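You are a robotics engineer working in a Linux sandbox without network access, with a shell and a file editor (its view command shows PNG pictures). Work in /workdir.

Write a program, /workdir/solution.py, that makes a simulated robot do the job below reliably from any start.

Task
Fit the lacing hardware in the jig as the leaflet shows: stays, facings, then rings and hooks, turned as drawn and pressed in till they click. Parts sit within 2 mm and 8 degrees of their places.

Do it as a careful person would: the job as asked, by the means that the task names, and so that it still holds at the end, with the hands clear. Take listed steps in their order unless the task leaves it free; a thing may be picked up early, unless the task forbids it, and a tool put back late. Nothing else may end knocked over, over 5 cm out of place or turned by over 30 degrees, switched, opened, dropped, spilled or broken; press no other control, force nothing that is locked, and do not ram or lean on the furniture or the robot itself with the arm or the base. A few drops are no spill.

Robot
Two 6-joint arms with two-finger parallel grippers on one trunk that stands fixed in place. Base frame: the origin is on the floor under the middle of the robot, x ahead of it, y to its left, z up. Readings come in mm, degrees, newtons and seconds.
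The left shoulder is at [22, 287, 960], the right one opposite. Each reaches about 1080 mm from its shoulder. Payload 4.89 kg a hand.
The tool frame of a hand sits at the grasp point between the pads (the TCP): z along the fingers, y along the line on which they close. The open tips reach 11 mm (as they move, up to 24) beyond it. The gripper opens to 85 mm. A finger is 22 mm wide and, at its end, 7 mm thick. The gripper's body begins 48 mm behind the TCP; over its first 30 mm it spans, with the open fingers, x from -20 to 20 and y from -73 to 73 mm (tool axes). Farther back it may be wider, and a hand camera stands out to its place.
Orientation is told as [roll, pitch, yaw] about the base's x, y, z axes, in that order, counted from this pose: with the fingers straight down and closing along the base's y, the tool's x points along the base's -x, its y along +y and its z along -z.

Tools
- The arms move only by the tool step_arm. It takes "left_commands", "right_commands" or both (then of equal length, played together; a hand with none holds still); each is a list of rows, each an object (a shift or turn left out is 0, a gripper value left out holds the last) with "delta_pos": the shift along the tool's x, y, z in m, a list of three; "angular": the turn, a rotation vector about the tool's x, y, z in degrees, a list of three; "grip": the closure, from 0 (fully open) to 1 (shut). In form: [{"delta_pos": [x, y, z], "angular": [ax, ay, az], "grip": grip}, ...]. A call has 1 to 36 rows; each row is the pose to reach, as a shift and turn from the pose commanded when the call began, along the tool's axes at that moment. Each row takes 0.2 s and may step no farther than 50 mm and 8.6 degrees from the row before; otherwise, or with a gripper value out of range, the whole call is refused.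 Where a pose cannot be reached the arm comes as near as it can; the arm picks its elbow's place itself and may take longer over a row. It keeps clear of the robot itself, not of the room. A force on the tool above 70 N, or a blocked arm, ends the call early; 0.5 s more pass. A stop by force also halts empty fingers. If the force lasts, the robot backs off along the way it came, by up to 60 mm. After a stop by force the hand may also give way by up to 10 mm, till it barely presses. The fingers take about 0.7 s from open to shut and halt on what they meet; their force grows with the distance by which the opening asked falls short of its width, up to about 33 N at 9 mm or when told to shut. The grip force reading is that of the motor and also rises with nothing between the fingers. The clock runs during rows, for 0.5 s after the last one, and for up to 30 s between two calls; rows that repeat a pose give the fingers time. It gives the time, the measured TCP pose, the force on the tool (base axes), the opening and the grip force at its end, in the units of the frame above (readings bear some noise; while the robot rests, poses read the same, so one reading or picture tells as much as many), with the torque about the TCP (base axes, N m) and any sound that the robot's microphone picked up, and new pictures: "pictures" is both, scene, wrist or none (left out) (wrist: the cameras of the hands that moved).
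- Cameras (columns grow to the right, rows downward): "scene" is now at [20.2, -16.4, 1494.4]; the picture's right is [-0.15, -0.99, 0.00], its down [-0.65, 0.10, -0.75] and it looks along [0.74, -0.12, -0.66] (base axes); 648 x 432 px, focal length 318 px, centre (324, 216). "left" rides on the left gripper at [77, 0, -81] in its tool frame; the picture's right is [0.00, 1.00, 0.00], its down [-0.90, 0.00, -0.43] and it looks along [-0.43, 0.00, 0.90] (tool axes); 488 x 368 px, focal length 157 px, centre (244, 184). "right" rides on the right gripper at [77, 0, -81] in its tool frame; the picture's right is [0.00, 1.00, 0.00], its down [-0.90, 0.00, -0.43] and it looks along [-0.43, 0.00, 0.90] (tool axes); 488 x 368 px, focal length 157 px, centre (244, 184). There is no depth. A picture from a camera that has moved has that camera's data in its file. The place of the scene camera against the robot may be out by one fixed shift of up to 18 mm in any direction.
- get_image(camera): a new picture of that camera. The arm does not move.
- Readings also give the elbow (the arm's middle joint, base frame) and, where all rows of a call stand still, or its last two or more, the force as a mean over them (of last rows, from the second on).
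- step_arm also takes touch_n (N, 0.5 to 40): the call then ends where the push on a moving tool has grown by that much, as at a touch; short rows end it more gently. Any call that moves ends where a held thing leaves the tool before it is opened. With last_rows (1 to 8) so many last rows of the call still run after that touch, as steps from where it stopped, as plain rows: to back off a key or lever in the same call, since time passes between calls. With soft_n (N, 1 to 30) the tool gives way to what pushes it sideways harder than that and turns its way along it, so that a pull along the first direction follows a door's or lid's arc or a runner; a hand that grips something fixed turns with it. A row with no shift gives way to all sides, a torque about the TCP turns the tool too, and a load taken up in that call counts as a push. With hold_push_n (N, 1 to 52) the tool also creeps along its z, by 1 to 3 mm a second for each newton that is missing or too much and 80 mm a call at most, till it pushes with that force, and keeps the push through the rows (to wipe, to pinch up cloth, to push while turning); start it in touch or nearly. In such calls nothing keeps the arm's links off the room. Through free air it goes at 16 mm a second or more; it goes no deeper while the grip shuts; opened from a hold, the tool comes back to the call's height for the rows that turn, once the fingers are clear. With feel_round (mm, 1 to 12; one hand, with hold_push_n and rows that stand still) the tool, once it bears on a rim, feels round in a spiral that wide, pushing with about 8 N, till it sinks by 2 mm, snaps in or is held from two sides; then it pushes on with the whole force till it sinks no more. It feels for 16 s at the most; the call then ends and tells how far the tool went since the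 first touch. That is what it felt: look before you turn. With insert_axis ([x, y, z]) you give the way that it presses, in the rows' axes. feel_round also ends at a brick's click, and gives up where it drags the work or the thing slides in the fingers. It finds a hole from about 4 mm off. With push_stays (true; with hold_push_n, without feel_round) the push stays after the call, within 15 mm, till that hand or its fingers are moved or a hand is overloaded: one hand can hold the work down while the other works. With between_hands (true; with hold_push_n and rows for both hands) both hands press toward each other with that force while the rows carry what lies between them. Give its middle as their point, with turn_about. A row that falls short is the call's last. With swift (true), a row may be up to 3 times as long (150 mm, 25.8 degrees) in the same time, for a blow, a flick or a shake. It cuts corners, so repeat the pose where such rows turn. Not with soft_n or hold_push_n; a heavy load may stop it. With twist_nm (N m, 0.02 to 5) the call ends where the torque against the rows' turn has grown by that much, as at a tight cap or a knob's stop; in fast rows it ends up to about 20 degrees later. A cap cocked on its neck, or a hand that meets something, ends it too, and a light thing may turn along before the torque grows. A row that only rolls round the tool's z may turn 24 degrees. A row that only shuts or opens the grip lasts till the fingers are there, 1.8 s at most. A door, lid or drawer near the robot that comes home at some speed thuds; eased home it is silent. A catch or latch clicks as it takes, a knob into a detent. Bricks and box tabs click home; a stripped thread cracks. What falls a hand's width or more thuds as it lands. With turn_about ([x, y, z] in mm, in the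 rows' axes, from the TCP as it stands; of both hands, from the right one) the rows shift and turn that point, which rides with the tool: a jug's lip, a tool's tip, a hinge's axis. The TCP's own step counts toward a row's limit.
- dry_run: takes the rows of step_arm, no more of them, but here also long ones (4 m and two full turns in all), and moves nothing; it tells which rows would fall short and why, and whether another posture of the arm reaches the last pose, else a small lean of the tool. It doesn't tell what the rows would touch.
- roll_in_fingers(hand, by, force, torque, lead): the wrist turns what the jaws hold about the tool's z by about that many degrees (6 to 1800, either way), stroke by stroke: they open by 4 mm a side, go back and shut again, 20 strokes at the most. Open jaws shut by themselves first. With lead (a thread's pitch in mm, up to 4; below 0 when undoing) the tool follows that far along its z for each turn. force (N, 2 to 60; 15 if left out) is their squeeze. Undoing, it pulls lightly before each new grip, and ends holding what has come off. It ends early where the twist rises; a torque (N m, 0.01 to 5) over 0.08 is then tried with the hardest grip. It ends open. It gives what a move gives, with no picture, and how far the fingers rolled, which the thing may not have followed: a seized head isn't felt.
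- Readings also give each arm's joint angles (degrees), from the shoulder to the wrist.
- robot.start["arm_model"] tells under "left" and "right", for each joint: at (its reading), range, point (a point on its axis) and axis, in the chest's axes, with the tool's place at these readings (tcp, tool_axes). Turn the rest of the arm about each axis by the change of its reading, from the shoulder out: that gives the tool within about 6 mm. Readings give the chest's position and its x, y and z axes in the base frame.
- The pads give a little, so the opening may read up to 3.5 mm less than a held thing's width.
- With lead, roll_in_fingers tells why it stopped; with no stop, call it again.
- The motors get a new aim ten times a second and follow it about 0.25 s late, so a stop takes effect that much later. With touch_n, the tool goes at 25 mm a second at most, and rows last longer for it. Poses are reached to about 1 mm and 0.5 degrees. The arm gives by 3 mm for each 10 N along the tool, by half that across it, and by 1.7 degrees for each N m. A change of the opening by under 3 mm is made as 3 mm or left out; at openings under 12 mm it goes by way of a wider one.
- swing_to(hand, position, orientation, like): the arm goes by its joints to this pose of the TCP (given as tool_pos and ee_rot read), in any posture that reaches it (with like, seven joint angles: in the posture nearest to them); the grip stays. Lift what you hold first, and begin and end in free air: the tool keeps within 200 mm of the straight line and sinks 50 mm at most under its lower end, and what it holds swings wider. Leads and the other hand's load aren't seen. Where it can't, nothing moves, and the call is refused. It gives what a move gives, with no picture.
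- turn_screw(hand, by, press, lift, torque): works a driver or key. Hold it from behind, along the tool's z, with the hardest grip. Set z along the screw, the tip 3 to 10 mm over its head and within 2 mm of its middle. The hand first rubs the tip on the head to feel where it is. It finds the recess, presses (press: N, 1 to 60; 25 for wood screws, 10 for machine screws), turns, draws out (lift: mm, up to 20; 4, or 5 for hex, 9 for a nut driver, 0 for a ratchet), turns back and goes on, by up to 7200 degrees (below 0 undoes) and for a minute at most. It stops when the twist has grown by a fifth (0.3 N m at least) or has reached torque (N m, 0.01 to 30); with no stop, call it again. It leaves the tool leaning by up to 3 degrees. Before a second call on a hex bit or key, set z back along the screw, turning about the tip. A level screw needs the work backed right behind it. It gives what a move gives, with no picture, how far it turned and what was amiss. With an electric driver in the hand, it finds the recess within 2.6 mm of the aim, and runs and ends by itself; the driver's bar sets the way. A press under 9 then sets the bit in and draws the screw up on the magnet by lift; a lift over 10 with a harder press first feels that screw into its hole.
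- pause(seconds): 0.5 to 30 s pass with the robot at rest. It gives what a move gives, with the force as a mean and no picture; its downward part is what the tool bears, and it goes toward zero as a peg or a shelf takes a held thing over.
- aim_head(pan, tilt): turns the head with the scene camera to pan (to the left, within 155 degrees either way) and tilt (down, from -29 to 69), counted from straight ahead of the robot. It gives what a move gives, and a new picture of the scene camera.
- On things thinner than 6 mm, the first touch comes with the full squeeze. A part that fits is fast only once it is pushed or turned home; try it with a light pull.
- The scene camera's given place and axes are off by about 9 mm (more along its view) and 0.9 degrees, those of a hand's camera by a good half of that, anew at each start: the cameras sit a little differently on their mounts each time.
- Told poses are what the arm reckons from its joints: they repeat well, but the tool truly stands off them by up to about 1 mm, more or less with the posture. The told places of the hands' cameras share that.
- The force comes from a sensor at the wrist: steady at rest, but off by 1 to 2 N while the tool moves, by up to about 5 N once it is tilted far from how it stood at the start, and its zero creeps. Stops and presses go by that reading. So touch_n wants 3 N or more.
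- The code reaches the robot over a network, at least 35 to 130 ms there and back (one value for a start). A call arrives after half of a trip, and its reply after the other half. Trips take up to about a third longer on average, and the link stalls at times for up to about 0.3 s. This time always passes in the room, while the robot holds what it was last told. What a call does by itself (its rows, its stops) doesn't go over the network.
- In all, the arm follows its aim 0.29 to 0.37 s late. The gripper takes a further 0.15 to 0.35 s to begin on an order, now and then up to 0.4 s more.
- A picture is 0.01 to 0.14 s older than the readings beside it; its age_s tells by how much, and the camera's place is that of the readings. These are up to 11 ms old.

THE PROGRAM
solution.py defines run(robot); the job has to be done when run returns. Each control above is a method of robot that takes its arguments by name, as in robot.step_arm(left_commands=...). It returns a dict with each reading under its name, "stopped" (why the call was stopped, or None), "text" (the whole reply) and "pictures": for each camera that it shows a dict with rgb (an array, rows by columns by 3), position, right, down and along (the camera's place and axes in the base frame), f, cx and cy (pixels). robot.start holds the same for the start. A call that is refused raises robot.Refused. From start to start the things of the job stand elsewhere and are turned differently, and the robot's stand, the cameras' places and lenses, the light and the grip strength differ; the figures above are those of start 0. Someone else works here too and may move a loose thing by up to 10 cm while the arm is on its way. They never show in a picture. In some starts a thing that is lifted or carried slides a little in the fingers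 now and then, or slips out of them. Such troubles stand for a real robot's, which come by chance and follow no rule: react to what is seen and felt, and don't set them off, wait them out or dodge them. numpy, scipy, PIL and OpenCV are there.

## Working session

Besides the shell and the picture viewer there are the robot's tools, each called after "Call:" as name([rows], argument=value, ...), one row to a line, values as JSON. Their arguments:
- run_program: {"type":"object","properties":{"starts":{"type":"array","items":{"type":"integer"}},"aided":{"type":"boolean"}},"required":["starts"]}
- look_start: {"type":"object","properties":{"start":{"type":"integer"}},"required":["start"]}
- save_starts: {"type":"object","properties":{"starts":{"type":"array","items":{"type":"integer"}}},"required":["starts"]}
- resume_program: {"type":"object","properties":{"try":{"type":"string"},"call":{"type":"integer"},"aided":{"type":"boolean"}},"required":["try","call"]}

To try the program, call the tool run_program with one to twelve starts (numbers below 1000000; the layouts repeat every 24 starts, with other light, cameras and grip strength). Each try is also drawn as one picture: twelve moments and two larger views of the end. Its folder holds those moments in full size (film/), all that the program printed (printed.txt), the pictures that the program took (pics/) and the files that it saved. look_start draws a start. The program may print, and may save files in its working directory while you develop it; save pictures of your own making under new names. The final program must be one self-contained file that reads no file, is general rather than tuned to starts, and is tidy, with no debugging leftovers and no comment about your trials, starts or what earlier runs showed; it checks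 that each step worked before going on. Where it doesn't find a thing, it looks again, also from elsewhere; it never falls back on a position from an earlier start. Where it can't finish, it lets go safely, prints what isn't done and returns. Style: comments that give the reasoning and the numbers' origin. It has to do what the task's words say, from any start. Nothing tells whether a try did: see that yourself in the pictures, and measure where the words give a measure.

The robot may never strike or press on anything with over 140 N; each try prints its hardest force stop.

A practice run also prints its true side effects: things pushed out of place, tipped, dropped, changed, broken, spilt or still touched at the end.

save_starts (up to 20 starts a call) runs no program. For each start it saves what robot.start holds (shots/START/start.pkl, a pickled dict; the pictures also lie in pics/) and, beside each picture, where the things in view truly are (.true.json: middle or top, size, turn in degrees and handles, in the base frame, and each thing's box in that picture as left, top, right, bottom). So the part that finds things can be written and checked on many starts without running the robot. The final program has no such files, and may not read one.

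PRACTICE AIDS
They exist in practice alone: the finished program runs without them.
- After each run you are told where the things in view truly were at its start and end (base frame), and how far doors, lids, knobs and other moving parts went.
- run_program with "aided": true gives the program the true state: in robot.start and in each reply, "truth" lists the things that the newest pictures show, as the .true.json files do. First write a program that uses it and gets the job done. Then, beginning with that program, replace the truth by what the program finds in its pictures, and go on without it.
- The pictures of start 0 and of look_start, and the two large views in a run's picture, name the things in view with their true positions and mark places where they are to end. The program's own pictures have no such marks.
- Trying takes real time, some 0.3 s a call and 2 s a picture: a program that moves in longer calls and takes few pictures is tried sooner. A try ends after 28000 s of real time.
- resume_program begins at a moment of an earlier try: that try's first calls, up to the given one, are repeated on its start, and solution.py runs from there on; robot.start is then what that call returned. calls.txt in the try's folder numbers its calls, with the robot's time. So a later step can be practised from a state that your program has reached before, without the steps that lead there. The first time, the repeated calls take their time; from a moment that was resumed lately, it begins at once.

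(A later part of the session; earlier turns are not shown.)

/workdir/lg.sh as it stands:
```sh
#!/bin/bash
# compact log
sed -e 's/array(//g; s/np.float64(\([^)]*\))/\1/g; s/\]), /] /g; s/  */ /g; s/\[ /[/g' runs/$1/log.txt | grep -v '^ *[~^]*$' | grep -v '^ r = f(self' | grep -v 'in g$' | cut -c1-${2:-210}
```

```bash
cd /workdir; ./lg.sh 018_start9 400; echo ------; ./lg.sh 018_start1 200
```

```text
Traceback (most recent call last):
 File "solution.py", line 1812, in guarded
 try: f()
 File "solution.py", line 1820, in work
 job.prepare()
 File "solution.py", line 1317, in prepare
 self.left.calibrate(np.[0, 0, JIG_FLOOR + 2]))
 File "solution.py", line 580, in calibrate
 raise Trouble(f"the {self.name} camera's pictures do not agree with the board")
<run_path>.Trouble: the left camera's pictures do not agree with the board
END fitted 0 laid 0 sim 51 real 39 cpu 3 mem 119
------
left [-0.1 0. 0.1 831.5 29.6 760.4] [-0. 0.3 0.2 3.3 6.7 5.8]
right [0.1 0. -0.2 832.5 29.8 760.4] [-0.1 -0.1 0.4 -1.7 1.9 5.7]
[126 v32 c36] inspect [-126. -12. 6.] -> rin [-120.8 -16.6 4.8] yaw 112 t60 (3, 34.37) [('bra', [-121.4, -16.2, 4.5] 111.0, 60)]
[132 v34 c38] inspect [-122. 30. 6.] -> bla [-122.9 30.9 8.4] yaw 178 t89 (2, 1.25) []
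[132 v34 c38] SURVEY 16 rin [-20.3 -165. 18.2] yaw -90 t0 HOLE; rin [-65.1 -272.8 18.2] yaw -90 t0 HOLE; rin [-18.9 -298.1 16.7] yaw 32 t4; rin [109.9 -186.5 4.6] yaw 177 t42; rin [37. -143.7 17.7] ya
[145 v36 c41] strip near stay [0. 0. 0.] [8.4 242.1 -8. 8.4 242.1 -8. ] [(-90.0, 0)]
[145 v36 c41] DO carry_strip left pick 0 width 27.6 opening 37.5 cost 4.3
[158 v36 c46] took 27.3 at [-0. -0. 0.]
[159 v37 c47] held [-0.2 0.1 0.2 -0. -0.1 0.8]
[164 v38 c50] held [0.5 -0. -0. -0. -0.2 -0.2]
[173 v38 c52] let go [-31.8 44.5 47.6] F [-0.2, -0.4, 0.2] w 27.3 
[185 v40 c56] strip near stay [0. 0.4 0.1] [0.4 0.4 0.8 0.7 0.4 0.8] [(-90.0, 0)]
[190 v42 c58] strip far stay [0. 0. 0.] [-7.4 241.8 -8. -7.4 241.8 -8. ] [(90.0, 0)]
[190 v42 c58] DO carry_strip left pick 0 width 27.6 opening 37.5 cost 4.3
[206 v42 c63] took 27.3 at [0.1 -0.1 -0.1]
[207 v43 c64] held [-0.6 -0.1 -0. -0.2 0.4 0.3]
[211 v44 c67] held [0.8 -0. -0. 0.1 -0.1 0. ]
[220 v44 c69] let go [33.4 43.7 47.9] F [1.1, -0.1, 0.9] w 27.3 
[227 v46 c73] strip far stay [0.2 0.2 0. ] [0.8 -0.1 0.9 0.9 -0.1 0.3] [(90.0, 0)]
[234 v48 c75] strip near facing [0. 0. 0.1] [-40.5 242. -10. -40.2 242. -10. ] [(-90.0, 0)]
[234 v48 c75] DO carry_strip left pick 0 width 27.6 opening 37.5 cost 4.3
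[246 v48 c80] took 27.3 at [-0.1 -0. 0.2]
[247 v49 c81] held [-0.7 0.1 -0.4 -0.5 0. 0.3]
[252 v50 c84] held [0.7 0. 0. 0. -0.1 0.1]
[261 v50 c86] let go [-32.5 43.8 49.3] F [1.3, -0.5, 3.3] w 27.3 
[273 v52 c90] strip near facing [0.1 2.1 0.5] [-0.6 0. 0.3 0.7 -0. 0.3] [(-90.0, 0)]
[278 v54 c92] strip far facing [0. 0. 0.] [41.5 241.9 -10. 41.5 241.9 -10. ] [(90.0, 0)]
[278 v54 c92] DO carry_strip left pick 0 width 27.6 opening 37.5 cost 4.3
[294 v54 c97] took 27.3 at [-0.1 0.1 0. ]
[295 v55 c98] held [-0.4 -0.1 0.2 -0.1 -0.2 -0.4]
[299 v56 c101] held [0.7 0. -0. -0. -0.1 0.1]
[309 v56 c103] let go [33.3 44.1 49.6] F [0.6, -0.1, 0.2] w 27.3 
[315 v58 c107] strip far facing [0.4 -5.9 0. ] [0.1 -0.3 0.1 0.2 -0.3 -0.3] [(90.0, 0)]
[315 v58 c107] SEAT 0 ring
[327 v60 c110] inspect [-20.3 -165. 18.2] -> rin [-20.6 -165. 18.2] yaw -89 t0 HOLE (2, 37.56) [('bra', [-19.9, -164.8, 17.9] -90.0, 0)]
[327 v60 c110] DO shift_part right pick 0 width 17.4 kind 1 cost 25.4 opening 25.4 pitch 0 lean 0 sink 9 aimed 1 hole 0
[339 v60 c115] took 17.7 at [0. -0. 0.]
[341 v60 c117] hover rin [-65. -164.9 31.2] yaw -90 t0 [('bra', [-64.9, -165. , 31.9] -91.0, 1)]
[345 v60 c118] let go [-61. -164.9 43.8] F [0.3, -0.6, -0.2] w 17.7 
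[354 v62 c122] inspect [-65.1 -272.8 18.2] -> rin [-65.1 -273.1 18.2] yaw -90 t0 HOLE (2, 39.85) [('bra', [-64.5, -273. , 18.1] -90.0, 0)]
[354 v62 c122] DO shift_part right pick 0 width 17.4 kind 1 cost 36.2 opening 25.4 pitch 0 lean 0 sink 9 aimed 1 hole 4
[366 v62 c127] took 17.7 at [-0.1 0.1 0.1]
[369 v62 c129] hover rin [-21.1 -161.5 31.7] yaw -60 t0 [('bra', [-20.9, -161.8, 31.9] -60.0, 1)]
[373 v62 c130] let go [-12.7 -156.9 43.6] F [0.2, -0.3, -1.0] w 17.7 
[380 v64 c134] inspect [-65.2 -165. 18.2] -> rin [-65.3 -165.1 18.2] yaw -91 t0 HOLE (2, 33.55) [('bra', [-64.9, -165. , 17.9] -91.0, 0)]
[380 v64 c134] DO left pick 0 width 28.7 kind 0 cost 32.1 opening 36.7 lean 0
[397 v64 c140] took 28.7 at [0.3 0. -0. ]
[404 v64 c142] hover rin [24.6 84. 40.1] yaw 90 t0 [('bra', [24.6, 84.3, 39.7] 89.0, 0)]
[409 v64 c144] press (22,) [25. 83.8 53.2] F [-0.7, 1.1, 19.0] w 28.7 {'heard': 'snap'}
[409 v64 c144] let go [25. 83.8 53.2] F [-0.7, 1.1, 19.0] w 28.7 {'heard': 'snap'}
MISS left [24.8 84.1 64.2] [24.8 83.9 75.2] [0.2 -0.1 -0.1] [751.2 105.3 89.9 101.9] [11.9, 59.5, 0.0, 46.7, 106.1, 89.8, 101.8] time: 412.2
left_tool_pos: [856.3, 113.8, 824.5]
left_ee_rot: [0.1, 0.2, 89.8]
left_force: [0.7, -0.1, 0.5]
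left_torque: [0.01, 0.08, -0.02]
left_width: 33.9
left_grasp_force: 0.0
left_joint angles: [11.9, 59.5, 0.0, 46.7, 106.1, 89.8, 101.8]
left_elbow: [417.0, 337.0, 1176.0]
right_tool_pos: [428.9
[414 v65 c148] FIT snap [24.2 84. 28.2] [('bra', [25.6, 84.3, 28.7] 89.0, 0)]
[414 v65 c148] SEAT 1 ring
[425 v67 c151] inspect [-21.1 -161.6 18.2] -> rin [-21.2 -161.6 18.2] yaw -60 t0 HOLE (2, 35.83) [('bra', [-20.9, -161.9, 17.9] -60.0, 0)]
[425 v67 c151] DO shift_part right pick 0 width 17.4 kind 1 cost 25.4 opening 25.4 pitch 0 lean 0 sink 9 aimed 1 hole 0
[436 v67 c156] took 17.7 at [-0.2 -0.2 0.2]
[439 v67 c158] hover rin [-66.4 -161.4 31.4] yaw -60 t0 [('bra', [-66.9, -162. , 31.9] -60.0, 1)]
[443 v67 c159] let go [-62.7 -159.5 44.1] F [-0.4, 0.0, -0.6] w 17.7 
[450 v69 c163] inspect [-66.1 -161.6 18.2] -> rin [-66.2 -161.6 18.2] yaw -60 t0 HOLE (2, 32.21) [('bra', [-65.9, -161. , 17.9] -60.0, 0)]
[450 v69 c163] DO left pick 0 width 28.7 kind 0 cost 28.1 opening 36.7 lean 0
[467 v69 c169] took 28.7 at [0. -0.2 -0.2]
[471 v69 c171] hover rin [-24.5 83.6 40.3] yaw -90 t0 [('bra', [-24.4, 84.4, 39.7] -90.0, 1)]
[476 v69 c173] press (22,) [-23.6 83.6 53.6] F [-1.1, 1.4, 19.4] w 28.7 {'heard': 'snap'}
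[476 v69 c173] let go [-23.6 83.6 53.6] F [-1.1, 1.4, 19.4] w 28.7 {'heard': 'snap'}
MISS left [-24.5 84.2 65.5] [-23.5 83.6 75.4] [-0. -0. -0.2] [707.2 111.8 89.9 102.7] [12.7, 52.1, 0.0, 61.0, 113.1, 89.9, 102.5] time: 479.2
left_tool_pos: [807.0, 113.9, 825.8]
left_ee_rot: [0.0, 0.1, 89.8]
left_force: [1.3, 0.5, 0.3]
left_torque: [-0.07, 0.17, -0.01]
left_width: 33.9
left_grasp_force: 0.1
left_joint angles: [12.7, 52.1, 0.0, 61.0, 113.1, 89.9, 102.5]
left_elbow: [385.1, 340.0, 1221.0]
right_tool_pos: [429.6
[481 v70 c177] FIT snap [-24.2 84. 28.2] [('bra', [-23.4, 84.4, 28.7] -90.0, 0)]
[481 v70 c177] SEAT 2 ring
[492 v72 c180] inspect [-18.9 -298.1 16.7] -> rin [-19.2 -298.1 16.4] yaw 31 t5 (2, 34.25) [('bra', [-19.4, -297.9, 16.2] 32.0, 3)]
[492 v72 c180] DO shift_part right pick 4 width 17.4 kind 1 cost 54.2 opening 25.4 pitch 5 lean 1.2 sink 8.9 aimed 1 hole 0
trying again: the fingers shut on 11.9 mm, not 17.4
[502 v72 c184] let go [-16.5 -298.3 46.4] F [-1.2, -1.2, 3.5] w 11.9 
[509 v74 c188] BOARD [0. 0. 0. 0. 0. 0.] []
[514 v76 c190] inspect [37. -143.7 17.7] -> rin [36.6 -143. 16.9] yaw -176 t5 (2, 1.37) [('bra', [37. , -143.6, 17.9] -177.0, 8)]
[514 v76 c190] DO shift_part right pick 2 width 17.4 kind 1 cost 29.2 opening 25.4 pitch -5 lean 0.1 sink 9 aimed 1 hole 0
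[527 v76 c195] took 17.7 at [-0.2 -0.1 0.1]
[530 v76 c197] hover rin [-72.2 -172.5 31.6] yaw -180 t0 [('bra', [-71.9, -173. , 32.9] 179.0, 1)]
[534 v76 c198] let go [-72.1 -182.8 44. ] F [-0.3, 0.0, -0.4] w 17.7 
[545 v78 c202] inspect [-72. -171.8 18.2] -> rin [-71.8 -171.5 18.2] yaw 178 t0 HOLE (2, 37.21) [('bra', [-71.9, -172. , 17.9] 179.0, 0)]
[545 v78 c202] DO left pick 0 width 28.7 kind 0 cost 28.1 opening 36.7 lean 0
[562 v78 c208] took 28.7 at [-0.1 0.2 0.1]
[566 v78 c210] hover rin [23.2 60.4 40.1] yaw 90 t0 [('bra', [23.5, 61.3, 39.7] 91.0, 1)]
[571 v78 c212] press (22,) [24.6 60. 53.4] F [-1.0, 1.5, 20.2] w 28.7 {'heard': 'snap'}
[571 v78 c212] let go [24.6 60. 53.4] F [-1.0, 1.5, 20.2] w 28.7 {'heard': 'snap'}
MISS left [24.2 59.8 64.2] [24.6 60.1 75.4] [-0.2 0.3 0.2] [759.8 103.7 89.8 -76.3] [13.5, 61.0, 0.0, 43.8, 104.8, 89.5, -76.2] time: 574.7
left_tool_pos: [855.7, 89.5, 824.5]
left_ee_rot: [-0.1, -0.5, -89.6]
left_force: [1.0, -0.4, -0.6]
left_torque: [0.03, 0.13, -0.03]
left_width: 33.9
left_grasp_force: 0.0
left_joint angles: [13.5, 61.0, 0.0, 43.8, 104.8, 89.5, -76.2]
left_elbow: [419.8, 327.0, 1165.9]
right_tool_pos: [42
[577 v79 c216] FIT snap [24.2 60. 28.2] [('bra', [24.5, 60.3, 28.7] 90.0, 0)]
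[577 v79 c216] SEAT 3 ring
[588 v81 c219] inspect [-19.2 -298.1 16.4] -> rin [-20.1 -298.4 16.3] yaw 30 t5 (2, 34.21) [('bra', [-20.4, -297.9, 16.2] 31.0, 3)]
[588 v81 c219] DO shift_part right pick 2 width 17.4 kind 1 cost 40.1 opening 25.4 pitch -5 lean 0.6 sink 9 aimed 1 hole 5
[601 v81 c224] took 11.9 at [0.1 0. -0.1]
trying again: something slipped out of the right hand
[602 v81 c225] let go [-35.8 -186.3 71.7] F [-0.5, -0.2, -0.5] w 0.0 the held thing left the 
[610 v83 c229] BOARD [0. 0. 0. 0. 0. 0.] []
[619 v86 c232] inspect [-30.7 -195.1 22.2] -> None (3, 0) []
[627 v88 c234] BOARD [0. 0. 0. 0. 0. 0.] []
[634 v90 c236] inspect [109.9 -186.5 4.6] -> rin [110. -186.4 4. ] yaw 177 t40 (2, 1.19) [('bra', [110.2, -186.4, 4. ] 177.0, 41)]
[634 v90 c236] DO shift_part right pick 15 width 27.9 kind 2 cost 96.5 opening 32.4 pitch 5 lean 23.8 sink 2.6 aimed 1 hole 5
trying again: the fingers shut on 20.3 mm, not 27.9
[644 v90 c240] let go [111. -186.7 28.7] F [-0.5, 0.6, 1.8] w 20.3 
[652 v92 c244] BOARD [0. 0. 0. 0. 0. 0.] []
[656 v94 c246] inspect [123.5 -220.4 5.9] -> rin [123.6 -219.7 5. ] yaw -54 t62 (2, 31.04) [('bra', [123.3, -220.4, 5.1] -54.0, 60)]
[656 v94 c246] DO shift_part right pick 38 width 28.7 kind 0 cost 80.1 opening 33.2 pitch 80 lean 19.2 sink 7.2 aimed 1 hole 0
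[671 v94 c251] took 28.4 at [-0.2 -0.3 0. ]
[676 v94 c253] hover rin [-66.7 -160.8 31.1] yaw -30 t19 [('bra', [-66.9, -160. , 32.9] -24.0, 17)]
[678 v94 c254] let go [-83.9 -151.2 37. ] F [-1.5, 1.7, 0.6] w 28.4 the force on the tool ch 
[692 v96 c258] inspect [-66.6 -160.3 19.6] -> rin [-67.9 -159.7 18.2] yaw -38 t0 HOLE (2, 34.53) [('bra', [-67.9, -159. , 17.9] -38.0, 0)]
[692 v96 c258] DO right pick 0 width 28.7 kind 0 cost 28.1 opening 36.7 lean 0
[704 v96 c263] took 28.7 at [-0.1 -0.1 0.2]
[708 v96 c265] hover rin [-23.9 60.4 39.5] yaw -90 t0 [('bra', [-23.7, 60.2, 39.4] -90.0, 0)]
[713 v96 c267] press (22,) [-24.6 59.8 52.7] F [-3.5, -3.8, 20.3] w 28.7 {'heard': 'snap'}
[713 v96 c267] let go [-24.6 59.8 52.7] F [-3.5, -3.8, 20.3] w 28.7 {'heard': 'snap'}
MISS right [-24.6 60. 62.5] [-24.6 59.8 74.7] [0. -0. 0.1] [803.4 92.6 89.9 115.9] [25.7, 71.8, 0.0, 22.3, 94.2, 89.8, 115.8] time: 716.3
left_tool_pos: [430.4, 480.0, 1119.6]
left_ee_rot: [0.2, -0.1, -0.2]
left_force: [0.7, -0.1, 0.3]
left_torque: [0.01, 0.07, -0.02]
left_width: 49.9
left_grasp_force: 0.1
left_joint angles: [-30.1, -19.5, 0.0, 109.4, 90.0, 90.1, -30.3]
left_elbow: [-59.0, 343.0, 1360.9]
right_tool_pos: [8
[719 v97 c271] FIT snap [-24.2 60. 28.2] [('bra', [-24.7, 60.2, 28.4] -90.0, 1)]
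[719 v97 c271] SEAT 4 ring
[729 v99 c274] inspect [-120.8 -16.6 4.8] -> rin [-120.6 -16.6 4.8] yaw 110 t60 (2, 33.1) [('bra', [-121.4, -16.2, 4.5] 111.0, 60)]
[729 v99 c274] DO shift_part right pick 0 width 16 kind 2 cost 136.5 opening 24 pitch 0 lean 59.9 sink -0 aimed 0 hole 5
[744 v99 c279] took 8.1 at [0.1 -0.1 -0.1]
[749 v99 c281] hover rin [-26.6 -200.8 28.2] yaw 169 t60 [('bra', [-21.8, -195.8, 34. ] -103.0, 90)]
[751 v99 c282] let go [-29.3 -203.4 44.3] F [-0.5, -1.0, -0.1] w 8.1 
[761 v102 c287] inspect [-27. -201. 23.9] -> rin [-22.1 -195.2 26.5] yaw -105 t90 (3, 36.75) [('bra', [-21.8, -195.8, 27. ] -110.0, 89)]
[761 v102 c287] DO shift_part right pick 10 width 28.7 kind 0 cost 44.8 opening 36.7 pitch -80 lean 10.1 sink 5.6 aimed 1 hole 0
[776 v102 c292] took 28.7 at [-0.2 -0. -0.1]
[783 v102 c294] hover rin [-73. -158.1 30.6] yaw 15 t10 [('bra', [-72.9, -158. , 29.9] 14.0, 10)]
[786 v102 c295] let go [-90.3 -163.2 34.2] F [-1.0, 0.8, 1.9] w 28.7 
[794 v104 c299] inspect [-72.6 -158.1 21.5] -> rin [-73.1 -158.9 18.2] yaw 13 t0 HOLE (2, 1.43) [('bra', [-72.9, -158. , 17.9] 14.0, 0)]
[794 v104 c299] DO left pick 0 width 28.7 kind 0 cost 28.1 opening 36.7 lean 0
[814 v104 c305] took 28.7 at [-0.2 0.1 0.3]
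[819 v104 c307] hover rin [23.7 36.2 39.5] yaw 90 t0 [('bra', [23.5, 37.3, 39.7] 90.0, 1)]
[824 v104 c309] press (22,) [24.2 35.8 53.3] F [-2.4, 2.2, 20.8] w 28.7 {'heard': 'snap'}
[824 v104 c309] let go [24.2 35.8 53.3] F [-2.4, 2.2, 20.8] w 28.7 {'heard': 'snap'}
MISS left [23.9 35.6 64.5] [24.1 35.8 75.3] [0. 0.2 0. ] [768.8 102.1 89.9 -74.8] [15.1, 62.7, 0.0, 40.5, 103.4, 89.7, -74.8] time: 827.1
left_tool_pos: [855.4, 65.3, 824.8]
left_ee_rot: [0.2, -0.4, -89.9]
left_force: [0.9, 0.8, -0.1]
left_torque: [-0.12, 0.09, -0.04]
left_width: 33.9
left_grasp_force: 0.0
left_joint angles: [15.1, 62.7, 0.0, 40.5, 103.4, 89.7, -74.8]
left_elbow: [422.9, 315.2, 1155.0]
right_tool_pos: [430
[829 v105 c313] FIT snap [24.2 36. 28.2] [('bra', [24.5, 36.3, 28.7] 90.0, 0)]
[829 v105 c313] SEAT 5 ring
[842 v107 c316] inspect [118.3 -266.4 5.8] -> rin [118.6 -266. 4.7] yaw -11 t59 (2, 34.86) [('bra', [118.5, -266.4, 5.2] -10.0, 60)]
[842 v107 c316] DO shift_part right pick 8 width 28.7 kind 0 cost 28.6 opening 36.7 pitch 65 lean 2 sink 4.6 aimed 1 hole 5
[856 v107 c321] took 28.7 at [0.2 -0. -0.2]
[861 v107 c323] hover rin [-24.8 -194.4 31.1] yaw -15 t2 [('bra', [-25.8, -193.8, 32. ] -16.0, 3)]
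[863 v107 c324] let go [-38.4 -191. 41.9] F [-0.1, 1.1, 1.7] w 28.7 the force on the tool ch 
[875 v109 c328] inspect [-25. -194.5 22.6] -> rin [-24.3 -194.8 18.2] yaw -18 t0 HOLE (2, 34.94) [('bra', [-23.8, -194.9, 18. ] -18.0, 0)]
[875 v109 c328] DO right pick 0 width 28.7 kind 0 cost 28.1 opening 36.7 lean 0
[888 v109 c333] took 28.7 at [-0.2 0.1 -0.1]
[893 v109 c335] hover rin [-24. 36.3 39.2] yaw -90 t0 [('bra', [-23.6, 35.2, 39.5] -90.0, 1)]
[897 v109 c337] press (22,) [-24.2 36.6 53.1] F [-2.3, -2.0, 16.6] w 28.7 {'heard': 'snap'}
[897 v109 c337] let go [-24.2 36.6 53.1] F [-2.3, -2.0, 16.6] w 28.7 {'heard': 'snap'}
MISS right [-23.8 36.1 63.1] [-24. 36.5 74.9] [0.1 -0.1 0. ] [791.8 96.2 89.9 -65.5] [24.3, 68.2, 0.0, 29.3, 97.3, 89.9, -65.5] time: 900.5
left_tool_pos: [430.4, 479.1, 1122.3]
left_ee_rot: [0.4, 0.3, 0.1]
left_force: [0.5, -0.6, 0.8]
left_torque: [0.08, 0.04, -0.02]
left_width: 49.9
left_grasp_force: 0.1
left_joint angles: [-29.6, -19.3, 0.0, 108.8, 89.4, 90.5, -29.6]
left_elbow: [-59.1, 343.9, 1361.1]
right_tool_pos: [808
[903 v110 c341] FIT snap [-24.2 36. 28.2] [('bra', [-24.6, 35.2, 28.5] -90.0, 1)]
[903 v110 c341] SEAT 6 ring
[913 v113 c344] inspect [110. -186.4 4. ] -> rin [120.9 -184.8 5.2] yaw 132 t61 (3, 28.14) [('bra', [121.2, -185.4, 5. ] 140.0, 60)]
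[913 v113 c344] DO shift_part right pick 23 width 28.7 kind 0 cost 40.2 opening 36.7 pitch -80 lean 3.3 sink 5.8 aimed 1 hole 0
[925 v113 c349] took 28.7 at [-0.1 0.1 -0.3]
trying again: something slipped out of the right hand
[926 v113 c350] let go [56. -176.5 128.4] F [-0.3, 0.9, -0.1] w 0.0 the held thing left the {'heard': 'thud'}
[933 v115 c354] BOARD [0. 0. 0. 0. 0. 0.] []
[942 v118 c357] inspect [60. -182.2 23.3] -> None (2, 0) []
[950 v120 c359] BOARD [0. 0. 0. 0. 0. 0.] []
[1020 v148 c389] SURVEY 16 sil [-119.5 -285. 9.3] yaw -157 t91; rin [179.4 -148.9 5.9] yaw 8 t62; bla [-122.5 31.4 8.8] yaw 178 t91; bla [22.9 -304.5 15.3] yaw 115 t101; rin [-36.5 -260.3 28. ] yaw -7
[1043 v150 c391] inspect [-36.5 -260.3 28. ] -> rin [-36.5 -260.5 27.2] yaw -75 t177 (2, 36.62) [('bra', [-37.5, -260.9, 27.1] -77.0, 180)]
[1043 v150 c391] DO shift_part right pick 2 width 28.7 kind 0 cost 114.1 opening 36.7 pitch 65 lean 112.4 sink -11.2 aimed 0 hole 5
[1056 v150 c396] took 28.7 at [-0.1 -0. 0. ]
[1060 v150 c398] hover rin [-27.3 -201.2 32.7] yaw -89 t112 [('bra', [-27.8, -201.8, 34. ] -93.0, 115)]
[1063 v150 c399] let go [-27.3 -213.4 40.8] F [-1.4, -0.6, 1.3] w 28.7 
[1075 v153 c404] inspect [-27. -201. 28.7] -> rin [-26.1 -209.4 24.1] yaw 106 t61 (3, 32.62) [('bra', [-26.7, -209.9, 24. ] 101.0, 60)]
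[1075 v153 c404] DO shift_part right pick 4 width 28.7 kind 0 cost 30.3 opening 36.7 pitch 60 lean 0.8 sink 4.4 aimed 1 hole 0
[1088 v153 c409] took 28.7 at [0.1 0.3 0.1]
[1092 v153 c411] hover rin [-78.7 -163.6 31.4] yaw 75 t1 [('bra', [-78.9, -164. , 31.9] 68.0, 6)]
[1095 v153 c412] let go [-81.8 -175.6 40.7] F [-1.1, 0.0, 1.2] w 28.7 
[1104 v155 c416] inspect [-78.5 -163.2 22.8] -> rin [-77.4 -162.2 18.2] yaw 63 t0 HOLE (2, 32.48) [('bra', [-77.9, -162.1, 17.9] 63.0, 0)]
[1104 v155 c416] DO left pick 0 width 28.7 kind 0 cost 28.1 opening 36.7 lean 0
[1122 v155 c422] took 28.7 at [-0.1 -0.1 -0.1]
[1125 v155 c424] hover rin [24.7 12. 40.4] yaw 90 t0 [('bra', [24.5, 12.3, 39.7] 90.0, 1)]
[1130 v155 c426] press (22,) [24.7 11.9 53.4] F [-0.9, 2.0, 19.6] w 28.7 {'heard': 'snap'}
[1130 v155 c426] let go [24.7 11.9 53.4] F [-0.9, 2.0, 19.6] w 28.7 {'heard': 'snap'}
MISS left [23.8 11.9 63.8] [24.6 11.9 75.4] [-0.2 0.1 0.1] [779.8 99.5 89.9 -73.3] [16.6, 65.1, 0.0, 35.6, 100.6, 89.7, -73.2] time: 1134.2
left_tool_pos: [855.3, 41.6, 824.1]
left_ee_rot: [-0.2, -0.3, -89.8]
left_force: [0.5, 0.8, -0.1]
left_torque: [-0.11, 0.05, -0.05]
left_width: 33.9
left_grasp_force: 0.0
left_joint angles: [16.6, 65.1, 0.0, 35.6, 100.6, 89.7, -73.2]
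left_elbow: [426.9, 303.0, 1139.0]
right_tool_pos: [4
[1136 v156 c430] FIT snap [24.2 12. 28.2] [('bra', [24.5, 12.3, 28.7] 90.0, 0)]
END fitted 7 laid 4 sim 1136 real 1075 cpu 104 mem 277
```

```bash
cd /workdir; cat > lg.sh <<'EOF'
#!/bin/bash
# compact log
sed -e 's/array(//g; s/np.float64(\([^)]*\))/\1/g; s/\]), /] /g; s/  */ /g; s/\[ /[/g' runs/$1/log.txt | grep -v '^ *[~^]*$' | grep -v '^ r = f(self' | grep -v 'in g$' | grep -v '^left_\|^right_' | cut -c1-${2:-210}
EOF
./lg.sh 018_start0 170 | grep -v 'held\|let go\|MISS\|hover\|took' ; echo -----;  ./lg.sh 018_start3 170 | grep -v 'held\|let go\|MISS\|hover\|took'
```

```text
left [0. 0.1 0.1 732.3 -119.4 760.1] [-0. 0.5 -0.4 -2.1 2.9 -8.2]
right [-0. -0.1 -0. 732.5 -119.5 759.9] [-0.3 -0.1 -0.2 -1.7 -5.5 1.3]
[115 v31 c34] inspect [-108. -246. 6.] -> sil [-105.8 -244.6 6.8] yaw 152 t115 (2, 1.25) [('sil', [-106.5, -244.6, 7.2] 152.0, 113)]
[130 v34 c37] inspect [52. -298. 14.] -> None (2, 0) []
[146 v37 c40] inspect [86. 36. 14.] -> None (3, 0) []
[146 v37 c40] SURVEY 15 rin [-20.6 -201.5 18.2] yaw -91 t0 HOLE; rin [-98.4 -44.1 7.6] yaw -51 t6; rin [112.5 -152.6 5.4] yaw 32 t61; rin [102.2 -50.6 7.7] yaw 81 t6; bla
[157 v39 c42] strip near stay [0. 0. 0.] [7.4 241.9 -8. 7.5 241.9 -8. ] [(-90.0, 0)]
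[157 v39 c42] DO carry_strip right pick 0 width 27.6 opening 37.5 cost 4.3
[191 v43 c57] strip near stay [0. 0.7 0.1] [0.1 0. 0.8 0.3 0. 0.9] [(-90.0, 0)]
[196 v45 c59] strip far stay [0. 0. 0.] [-8.6 242.1 -8. -8.4 242.1 -8. ] [(90.0, 0)]
[196 v45 c59] DO carry_strip right pick 5 width 27.6 opening 37.5 cost 5.2
[230 v49 c74] strip far stay [-0.1 -0.2 -0. ] [0.2 -0.1 0.4 0.1 -0.1 0.6] [(90.0, 0)]
[235 v51 c76] strip near facing [0. 0. 0.1] [-41.7 242.1 -10. -41.5 242. -10. ] [(-90.0, 0)]
[235 v51 c76] DO carry_strip right pick 0 width 27.6 opening 37.5 cost 4.3
[269 v55 c91] strip near facing [-0.2 2.2 -0.1] [0.1 -0.3 -0.7 -0.2 -0.2 0.3] [(-90.0, 0)]
[274 v57 c93] strip far facing [0. 0. 0.1] [39.9 241.9 -10. 40. 241.9 -10. ] [(90.0, 0)]
[274 v57 c93] DO carry_strip right pick 15 width 27.6 opening 37.5 cost 11.8
[308 v61 c108] strip far facing [-0.1 -2.2 -0.1] [-0.5 -0.2 -0.1 -0.8 -0.2 0.4] [(90.0, 0)]
[308 v61 c108] SEAT 0 ring
[316 v63 c110] inspect [-20.6 -201.5 18.2] -> rin [-20.8 -201. 18.2] yaw -91 t0 HOLE (2, 33.58) [('bra', [-20.5, -201.5, 18.1] -90.0, 0)]
[316 v63 c110] DO right pick 0 width 28.7 kind 0 cost 28.1 opening 36.7 lean 0
[339 v63 c119] press (22,) [24.6 84. 53.1] F [-4.1, -2.0, 20.2] w 28.7 {'heard': 'snap'}
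[345 v64 c123] FIT snap [24.2 84. 28.2] [('bra', [24.5, 83.5, 29.1] 91.0, 0)]
[345 v64 c123] SEAT 1 ring
[353 v66 c125] inspect [-98.4 -44.1 7.6] -> rin [-96.4 -39.7 7.6] yaw -61 t5 (2, 1.37) [('bra', [-96.5, -40.6, 8.2] -61.0, 7)]
[353 v66 c125] DO shift_part right pick 0 width 17.4 kind 1 cost 36.4 opening 21.9 pitch -5 lean 0.2 sink 8.8 aimed 1 hole 9
[377 v68 c137] inspect [24.6 -199.2 18.4] -> rin [24.8 -199. 19.3] yaw -76 t18 (2, 27.87) [('bra', [25.6, -199.5, 20. ] -76.0, 18)]
[377 v68 c137] DO shift_part right pick 4 width 17.4 kind 1 cost 30.1 opening 25.4 pitch -20 lean 2.2 sink 8.8 aimed 1 hole 9
[401 v70 c149] inspect [24.3 -199.3 18.6] -> rin [23.9 -199.4 18.2] yaw -76 t0 HOLE (2, 35.45) [('bra', [23.5, -199.5, 18. ] -75.0, 0)]
[401 v70 c149] DO right pick 0 width 28.7 kind 0 cost 28.1 opening 36.7 lean 0
[423 v70 c158] press (22,) [-24.1 84.1 53.8] F [-3.4, -2.6, 21.1] w 28.7 {'heard': 'snap'}
[428 v71 c162] FIT snap [-24.2 84. 28.2] [('bra', [-24.5, 83.5, 29.1] -89.0, 0)]
[428 v71 c162] SEAT 2 ring
[439 v74 c165] inspect [102.2 -50.6 7.7] -> rin [95.5 -47.8 7.6] yaw 78 t4 (3, 27.65) [('bra', [94.5, -48.5, 8. ] 79.0, 7)]
[439 v74 c165] DO shift_part right pick 2 width 17.4 kind 1 cost 29.5 opening 25.4 pitch 5 lean 1.3 sink 8.9 aimed 1 hole 9
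[467 v76 c177] inspect [12.3 -197.7 18.5] -> rin [11.8 -197.4 20.1] yaw 52 t21 (2, 1.32) [('bra', [11.6, -197.5, 20. ] 53.0, 20)]
[467 v76 c177] DO shift_part right pick 8 width 17.4 kind 1 cost 31.8 opening 25.4 pitch 20 lean 0.3 sink 9 aimed 1 hole 9
[485 v76 c186] press (8,) 3 [13.1 -194.5 47.2] F [1.0, 0.0, 0.9] w 15.0 it sank and bears again, {'first touch': [0.6, -0.1, -7.1]}
[493 v78 c190] inspect [13.2 -196.2 18.3] -> rin [13.4 -195.7 19.8] yaw 40 t16 (2, 32.55) [('bra', [13.6, -195.5, 20. ] 42.0, 14)]
[493 v78 c190] DO shift_part right pick 0 width 28 kind 2 cost 42.4 opening 36 pitch -15 lean 6.7 sink 5.6 aimed 1 hole 9
[527 v78 c199] press (8,) 3 [13.3 -196. 44.7] F [-4.2, -3.8, 6.7] w 28.7 {'first touch': [0.7, -0.1, 0.0]}
[536 v80 c204] inspect [12.8 -195.5 20.8] -> rin [13.4 -196.5 18.2] yaw 47 t0 HOLE (2, 33.84) [('bra', [12.5, -196.5, 18. ] 47.0, 0)]
[536 v80 c204] DO right pick 0 width 28.7 kind 0 cost 28.1 opening 36.7 lean 0
trying again: something slipped out of the right hand
[557 v82 c214] BOARD [0. 0. 0. 0. 0. 0.] []
[568 v85 c217] inspect [18.7 -56.8 31.2] -> None (3, 0) []
[575 v87 c219] BOARD [0. 0. 0. 0. 0. 0.] []
[584 v90 c222] inspect [31.8 -305.2 7.6] -> rin [39.4 -304.8 7.8] yaw -23 t6 (3, 1.48) [('bra', [39.5, -304.5, 8. ] -24.0, 7)]
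[590 v92 c224] inspect [69.8 -300.7 14.9] -> bla [69.6 -300.4 15. ] yaw 157 t101 (2, 1.18) [('bla', [69.6, -300.5, 15. ] 178.0, 102)]
[590 v92 c224] DO shift_part right pick 30 width 20.8 kind 2 cost 122.9 opening 28.8 pitch 0 lean 98.5 sink -8.2 aimed 0 hole 9
[619 v94 c236] inspect [39.4 -304.8 7.8] -> rin [39.8 -305. 7.7] yaw -25 t11 (2, 27.52) [('bra', [39.5, -304.5, 8. ] -24.0, 7)]
[619 v94 c236] DO shift_part right pick 0 width 20.6 kind 2 cost 70.9 opening 28.6 pitch 10 lean 6.7 sink 6.3 aimed 1 hole 6
[642 v94 c245] press (8,) 3 [-22.2 -232.5 45. ] F [1.1, 0.2, 0.2] w 17.1 it sank and bears again, {'first touch': [0.5, 3.8, -6.8]}
[652 v96 c249] inspect [-23.4 -231. 20.6] -> rin [-18.8 -231.7 24.1] yaw 17 t61 (2, 33.2) [('bra', [-19.4, -231.5, 24.1] 17.0, 60)]
[652 v96 c249] DO shift_part right pick 2 width 28.7 kind 0 cost 28.9 opening 36.7 pitch 60 lean 0.6 sink 4.9 aimed 1 hole 11
[690 v96 c258] press (8,) 3 [-1.3 -269.8 48.4] F [4.8, -4.5, 5.2] w 14.3 {'first touch': [-3.9, 0.1, -6.2]}
[701 v98 c263] inspect [16.3 -266.4 22.3] -> sil [17.2 -270.9 22.2] yaw -49 t28 (2, 1.19) [('sil', [16.6, -271.5, 23. ] -49.0, 27)]
[708 v100 c265] inspect [108.6 -274.3 6.4] -> rin [108.6 -274.2 7. ] yaw 96 t14 (2, 26.73) [('bra', [107.5, -274.5, 6.9] 97.0, 12)]
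[708 v100 c265] DO shift_part right pick 0 width 17.3 kind 2 cost 57.6 opening 25.3 pitch 10 lean 7.8 sink 6.8 aimed 1 hole 6
[744 v100 c274] press (8,) 3 [-24.2 -237.6 44.8] F [0.2, 4.9, 8.6] w 11.9 {'first touch': [2.6, -0.3, -3.8]}
[758 v103 c279] inspect [-33.9 -237. 20.3] -> rin [-40.4 -237.9 22.9] yaw 90 t37 (3, 38.08) [('bra', [-41.4, -238.5, 23.1] 90.0, 34)]
[758 v103 c279] DO shift_part right pick 0 width 17 kind 2 cost 59.4 opening 25 pitch 35 lean 13.6 sink 5.6 aimed 1 hole 6
[787 v105 c291] inspect [-33.6 -237.6 21.7] -> rin [-33.6 -237.6 18.2] yaw 91 t0 HOLE (2, 36.9) [('bra', [-34.4, -238.5, 18.1] 92.0, 0)]
[787 v105 c291] DO right pick 0 width 28.7 kind 0 cost 28.1 opening 36.7 lean 0
[808 v105 c300] press (22,) [24.2 59.8 53. ] F [-4.3, -1.8, 20.2] w 28.7 {'heard': 'snap'}
[814 v106 c304] FIT snap [24.2 60. 28.2] [('bra', [23.5, 59.5, 29.1] 91.0, 0)]
[814 v106 c304] SEAT 3 ring
[820 v108 c306] inspect [112.5 -152.6 5.4] -> rin [112.5 -152.8 5. ] yaw 31 t60 (2, 28.46) [('bra', [112.5, -152.5, 4.9] 27.0, 60)]
[820 v108 c306] DO shift_part right pick 15 width 27.7 kind 2 cost 104.9 opening 35.7 pitch -70 lean 19.1 sink 3 aimed 1 hole 2
[846 v110 c318] inspect [-71.4 -228.5 21.8] -> rin [-71.7 -229.8 19.7] yaw -1 t20 (2, 1.4) [('bra', [-72.4, -229.6, 20.1] 0.0, 18)]
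[846 v110 c318] DO shift_part right pick 6 width 17.4 kind 1 cost 31.9 opening 25.4 pitch 20 lean 1.3 sink 8.9 aimed 1 hole 6
[868 v110 c327] press (8,) 3 [-26. -225. 48.4] F [0.4, 1.0, 0.6] w 15.0 it sank and bears again, {'first touch': [-1.5, 1.6, -8.3]}
[877 v112 c331] inspect [-25.3 -230.6 18.5] -> rin [-26.3 -230.6 18.2] yaw -7 t0 HOLE (2, 37.41) [('bra', [-26.4, -230.5, 18.1] -7.0, 0)]
[877 v112 c331] DO right pick 0 width 28.7 kind 0 cost 28.1 opening 36.7 lean 0
[898 v112 c340] press (22,) [-24.3 60.3 52.8] F [-4.0, -1.9, 21.1] w 28.7 {'heard': 'snap'}
[903 v113 c344] FIT snap [-24.2 60. 28.2] [('bra', [-24.5, 59.5, 29.1] -89.0, 0)]
[903 v113 c344] SEAT 4 ring
[910 v115 c346] inspect [-110.6 -324. 5.1] -> rin [-110.8 -324.1 5.2] yaw 171 t61 (2, 37.54) [('bra', [-111.5, -324.6, 5.2] 170.0, 60)]
[910 v115 c346] DO shift_part right pick 2 width 28.7 kind 0 cost 33.2 opening 36.7 pitch 60 lean 1.5 sink 4.9 aimed 1 hole 6
[942 v117 c358] inspect [-30.5 -242.8 22.3] -> rin [-31.5 -242.2 18.2] yaw 138 t0 HOLE (2, 1.26) [('bra', [-32.4, -242.5, 18.1] 139.0, 0)]
[942 v117 c358] DO right pick 0 width 28.7 kind 0 cost 28.1 opening 36.7 lean 0
[962 v117 c367] press (22,) [24.2 35.9 53.6] F [-4.4, -1.4, 20.4] w 28.7 {'heard': 'snap'}
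[967 v118 c371] FIT snap [24.2 36. 28.2] [('bra', [24.5, 35.5, 29.1] 92.0, 0)]
[967 v118 c371] SEAT 5 ring
[973 v120 c373] inspect [-36.3 -335.3 9.2] -> rin [-36.4 -334.7 8.6] yaw -80 t178 (2, 36.26) [('bra', [-37.5, -335.5, 8.1] -80.0, 180)]
[973 v120 c373] DO shift_part right pick 1 width 28.7 kind 0 cost 109.7 opening 36.7 pitch 60 lean 118.6 sink -12 aimed 0 hole 5
no close picture: the right arm finds no clear way
Traceback (most recent call last):
 File "solution.py", line 1812, in guarded
 try: f()
 File "solution.py", line 1825, in work
 job.fill(seat)
 File "solution.py", line 1701, in fill
 part = self.inspect(part.middle)
 File "solution.py", line 1436, in inspect
 views.append(hand.look_at(point, 65, views))
 File "solution.py", line 562, in look_at
 return self.look(poses[worth.argmax()])
 File "solution.py", line 517, in look
 self.travel(pose, load, rest=2, pictures="wrist")
 File "solution.py", line 477, in travel
 self.job.make_way_for(self)
 File "solution.py", line 1291, in make_way_for
 self.park(other)
 File "solution.py", line 1295, in park
 hand.move(*hand.route(inv(hand.board) @ aside))
TypeError: <run_path>.Hand.move() argument after * must be an iterable, not NoneType
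END fitted 5 laid 4 sim 997 real 1295 cpu 100 mem 278
-----
left [0. -0. -0.2 682.7 -69.7 759.6] [0.3 -0.4 0.2 -0.1 3.6 5.3]
right [0. -0.1 -0.1 682. -70.1 759.9] [-0.6 0.5 -0.1 -2.1 4.1 -0.3]
[122 v31 c34] inspect [-104. 28. 6.] -> rin [-107.2 30.7 7.3] yaw -8 t21 (2, 1.4) [('bra', [-107. , 30.9, 8.2] -7.0, 18)]
[122 v31 c34] SURVEY 16 rin [-65.2 -237.2 18.2] yaw -90 t0 HOLE; rin [-114.5 -56.4 4.4] yaw 63 t52; rin [-129.5 -250.9 7.5] yaw 19 t89; rin [110.5 -69.2 3.6] yaw -62 t49;
[128 v33 c36] strip near stay [0. 0. -0.] [7.4 241.7 -8. 7.3 241.7 -8. ] [(-90.0, 0)]
[128 v33 c36] DO carry_strip right pick 0 width 27.6 opening 37.5 cost 4.3
trying again: something slipped out of the right hand
[195 v46 c57] strip near stay [-9.3 0.3 -0.4] [4.6 133.4 -12.8 3.4 135.7 14.3] [(-90.0, 9)]
[200 v48 c59] BOARD [0. 0. 0. 0. 0. 0.] [[682.0, -70.0, 778.0]]
[200 v48 c59] DO carry_strip right pick 1 width 27.6 opening 37.5 cost 8.2
[233 v52 c74] strip near stay [0. 0.9 0.1] [0.3 0.1 0.7 0.5 0.1 0.7] [(-90.0, 0)]
[238 v54 c76] strip far stay [0. 0. -0.] [-8.2 241.8 -8. -8.3 241.8 -8. ] [(90.0, 0)]
[238 v54 c76] DO carry_strip right pick 0 width 27.6 opening 37.5 cost 4.3
[273 v58 c91] strip far stay [0. 0.8 0.1] [-0.4 -0.2 0.7 -0. -0.2 0.4] [(90.0, 0)]
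[279 v60 c93] strip near facing [0. 0. 0.] [-41.3 241.8 -10. -41.3 241.8 -10. ] [(-90.0, 0)]
[279 v60 c93] DO carry_strip right pick 0 width 27.6 opening 37.5 cost 4.3
[314 v64 c108] strip near facing [-0. 0.9 0. ] [0.3 -0.4 0.1 0.3 -0.4 0.3] [(-90.0, 0)]
[320 v66 c110] strip far facing [0. 0. -0.] [40.6 242. -10. 40.5 242. -10. ] [(90.0, 0)]
[320 v66 c110] DO carry_strip left pick 25 width 28.1 opening 38.1 cost 33.2
[362 v70 c126] strip far facing [-0.6 0. 0.3] [-0. -0.9 0.3 0.8 -0.8 2.1] [(90.0, 0)]
[367 v72 c128] BOARD [-0. 0. 0.1 -0.8 0. -0. ] []
[367 v72 c128] DO carry_strip left pick 1 width 27.6 opening 37.5 cost 4.3
[399 v76 c143] strip far facing [-0.2 -0.7 0. ] [-0.3 0.4 0. -0.1 0.4 0.7] [(90.0, 0)]
[399 v76 c143] SEAT 0 ring
[411 v78 c146] inspect [-65.2 -237.2 18.2] -> rin [-66. -237.1 18.2] yaw -91 t0 HOLE (2, 37.19) [('bra', [-65.2, -237. , 18.3] -90.0, 0)]
[411 v78 c146] DO right pick 0 width 28.7 kind 0 cost 28.1 opening 36.7 lean 0
[435 v78 c155] press (22,) [24.5 83.7 52.9] F [-7.5, -4.7, 19.6] w 28.9 {'heard': 'snap'}
[440 v79 c159] FIT snap [24.2 84. 28.2] [('bra', [24. , 84.2, 29. ] 91.0, 0)]
[440 v79 c159] SEAT 1 ring
[451 v81 c162] inspect [-108. 30.6 7.3] -> rin [-107.9 30.6 7.1] yaw -8 t19 (2, 1.44) [('bra', [-107.9, 30.9, 8.2] -8.0, 17)]
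[451 v81 c162] DO shift_part right pick 17 width 28.7 kind 0 cost 36.3 opening 36.7 pitch 0 lean 2.3 sink 7.4 aimed 1 hole 5
[479 v83 c174] inspect [-23.4 -195.3 19.8] -> rin [-24. -195.4 18.2] yaw -30 t0 HOLE (2, 1.35) [('bra', [-23.3, -194.9, 18.2] -31.0, 0)]
[479 v83 c174] DO right pick 0 width 28.7 kind 0 cost 28.1 opening 36.7 lean 0
trying again: something slipped out of the right hand
[500 v85 c184] BOARD [0. 0. 0. 0. 0. 0.] []
[513 v88 c187] inspect [-23.6 -144.1 11.2] -> None (2, 21.91) []
[520 v90 c189] BOARD [0. 0. 0. 0. 0. 0.] []
[528 v92 c191] inspect [-23.5 -204.9 28.2] -> rin [-23. -205. 27.6] yaw -27 t179 (2, 37.48) [('bra', [-23.3, -205.9, 27.2] -27.0, 180)]
[528 v92 c191] DO shift_part right pick 0 width 28.7 kind 0 cost 110.4 opening 36.7 pitch 60 lean 121.2 sink -12.3 aimed 0 hole 5
[563 v95 c204] inspect [-27. -201. 28.9] -> rin [-36.5 -199.3 27.6] yaw 171 t178 (3, 35.63) [('bra', [-36.3, -198.9, 27.2] 171.0, 180)]
[563 v95 c204] DO shift_part right pick 2 width 28.7 kind 0 cost 109.4 opening 36.7 pitch 60 lean 121 sink -12.3 aimed 0 hole 5
[593 v98 c217] inspect [-27. -201. 28.9] -> rin [-36.1 -199.9 27.7] yaw 171 t178 (3, 36.37) [('bra', [-36.3, -199.9, 27.2] 172.0, 180)]
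[593 v98 c217] DO shift_part right pick 38 width 17.4 kind 1 cost 109.2 opening 25.4 pitch 60 lean 84.7 sink -5.3 aimed 0 hole 6
[630 v101 c230] inspect [-27. -237. 32.9] -> None (2, 0) []
[638 v103 c232] BOARD [0. 0. 0. 0. 0. 0.] []
[645 v105 c234] inspect [109.8 -69. 3.6] -> rin [110.2 -71. 4.1] yaw -49 t58 (2, 1.67) [('bra', [110.4, -70.6, 4.9] -43.0, 58)]
[645 v105 c234] DO drag right pick 15 cost 21.1
[666 v107 c241] inspect [-115.3 -56.4 4.4] -> rin [-115.2 -56.3 4.9] yaw 63 t52 (2, 33.51) [('bra', [-115.7, -56.1, 5.3] 64.0, 51)]
[666 v107 c241] DO shift_part right pick 19 width 28.7 kind 0 cost 49.6 opening 36.7 pitch 65 lean 0.8 sink 8.4 aimed 1 hole 6
trying again: something slipped out of the right hand
[698 v109 c254] BOARD [0. 0. 0. 0. 0. 0.] []
[705 v111 c256] inspect [114.8 -258.5 5. ] -> rin [114.9 -258.4 4.9] yaw 97 t59 (2, 1.54) [('bra', [114.8, -258.6, 5. ] 103.0, 60)]
[705 v111 c256] DO drag right pick 0 cost 8.6
[726 v113 c263] inspect [-110.1 -187. 5.1] -> rin [-110.7 -187.2 5.4] yaw -26 t62 (2, 31.66) [('bra', [-111.3, -187.1, 5.3] -23.0, 60)]
[726 v113 c263] DO shift_part right pick 8 width 28.7 kind 0 cost 41.8 opening 36.7 pitch 55 lean 1 sink 8 aimed 1 hole 5
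[759 v115 c275] inspect [-21.1 -197.7 19.2] -> rin [-21.7 -197.8 18.2] yaw -57 t0 HOLE (2, 34.34) [('bra', [-21.3, -197.9, 18.2] -57.0, 0)]
[759 v115 c275] DO right pick 0 width 28.7 kind 0 cost 28.1 opening 36.7 lean 0
[781 v115 c284] press (22,) [-24.7 84. 52.6] F [-6.5, -3.6, 20.7] w 28.9 {'heard': 'snap'}
[786 v116 c288] FIT snap [-24.2 84. 28.2] [('bra', [-25. , 84.1, 29.1] -89.0, 0)]
[786 v116 c288] SEAT 2 ring
[791 v118 c290] inspect [-130.1 -250.9 7.5] -> rin [-131.3 -250.9 5.8] yaw 100 t88 (2, 32.66) [('bra', [-132.2, -251.2, 6.4] 63.0, 90)]
[791 v118 c290] DO shift_part right pick 8 width 28.7 kind 0 cost 40.3 opening 33.2 pitch -80 lean 0.9 sink 5.7 aimed 1 hole 0
[826 v121 c303] inspect [-68.5 -159.2 21.5] -> rin [-69.1 -159.1 18.2] yaw -30 t0 HOLE (3, 35.34) [('bra', [-69.4, -159. , 18.2] -29.0, 0)]
[826 v121 c303] DO right pick 0 width 28.7 kind 0 cost 28.1 opening 36.7 lean 0
[854 v121 c312] press (22,) [24.6 60.8 53.1] F [-6.5, -2.8, 21.2] w 28.9 {'heard': 'snap'}
[859 v122 c316] FIT snap [24.2 60. 28.2] [('bra', [24.1, 60.2, 29. ] 90.0, 0)]
[859 v122 c316] SEAT 3 ring
[868 v124 c318] inspect [83.1 -324.2 8.9] -> rin [83. -324. 9.2] yaw 45 t158 (2, 37.26) [('bra', [83. , -324.7, 9.1] 45.0, 157)]
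[868 v124 c318] DO shift_part right pick 2 width 17.4 kind 1 cost 105.7 opening 25.4 pitch 65 lean 92.9 sink -6.6 aimed 0 hole 9
no close picture: the right arm finds no clear way
Traceback (most recent call last):
 File "solution.py", line 1812, in guarded
 try: f()
 File "solution.py", line 1825, in work
 job.fill(seat)
 File "solution.py", line 1701, in fill
 part = self.inspect(part.middle)
 File "solution.py", line 1436, in inspect
 views.append(hand.look_at(point, 65, views))
 File "solution.py", line 562, in look_at
 return self.look(poses[worth.argmax()])
 File "solution.py", line 517, in look
 self.travel(pose, load, rest=2, pictures="wrist")
 File "solution.py", line 477, in travel
 self.job.make_way_for(self)
 File "solution.py", line 1291, in make_way_for
 self.park(other)
 File "solution.py", line 1295, in park
 hand.move(*hand.route(inv(hand.board) @ aside))
TypeError: <run_path>.Hand.move() argument after * must be an iterable, not NoneType
END fitted 3 laid 4 sim 894 real 911 cpu 106 mem 272
```

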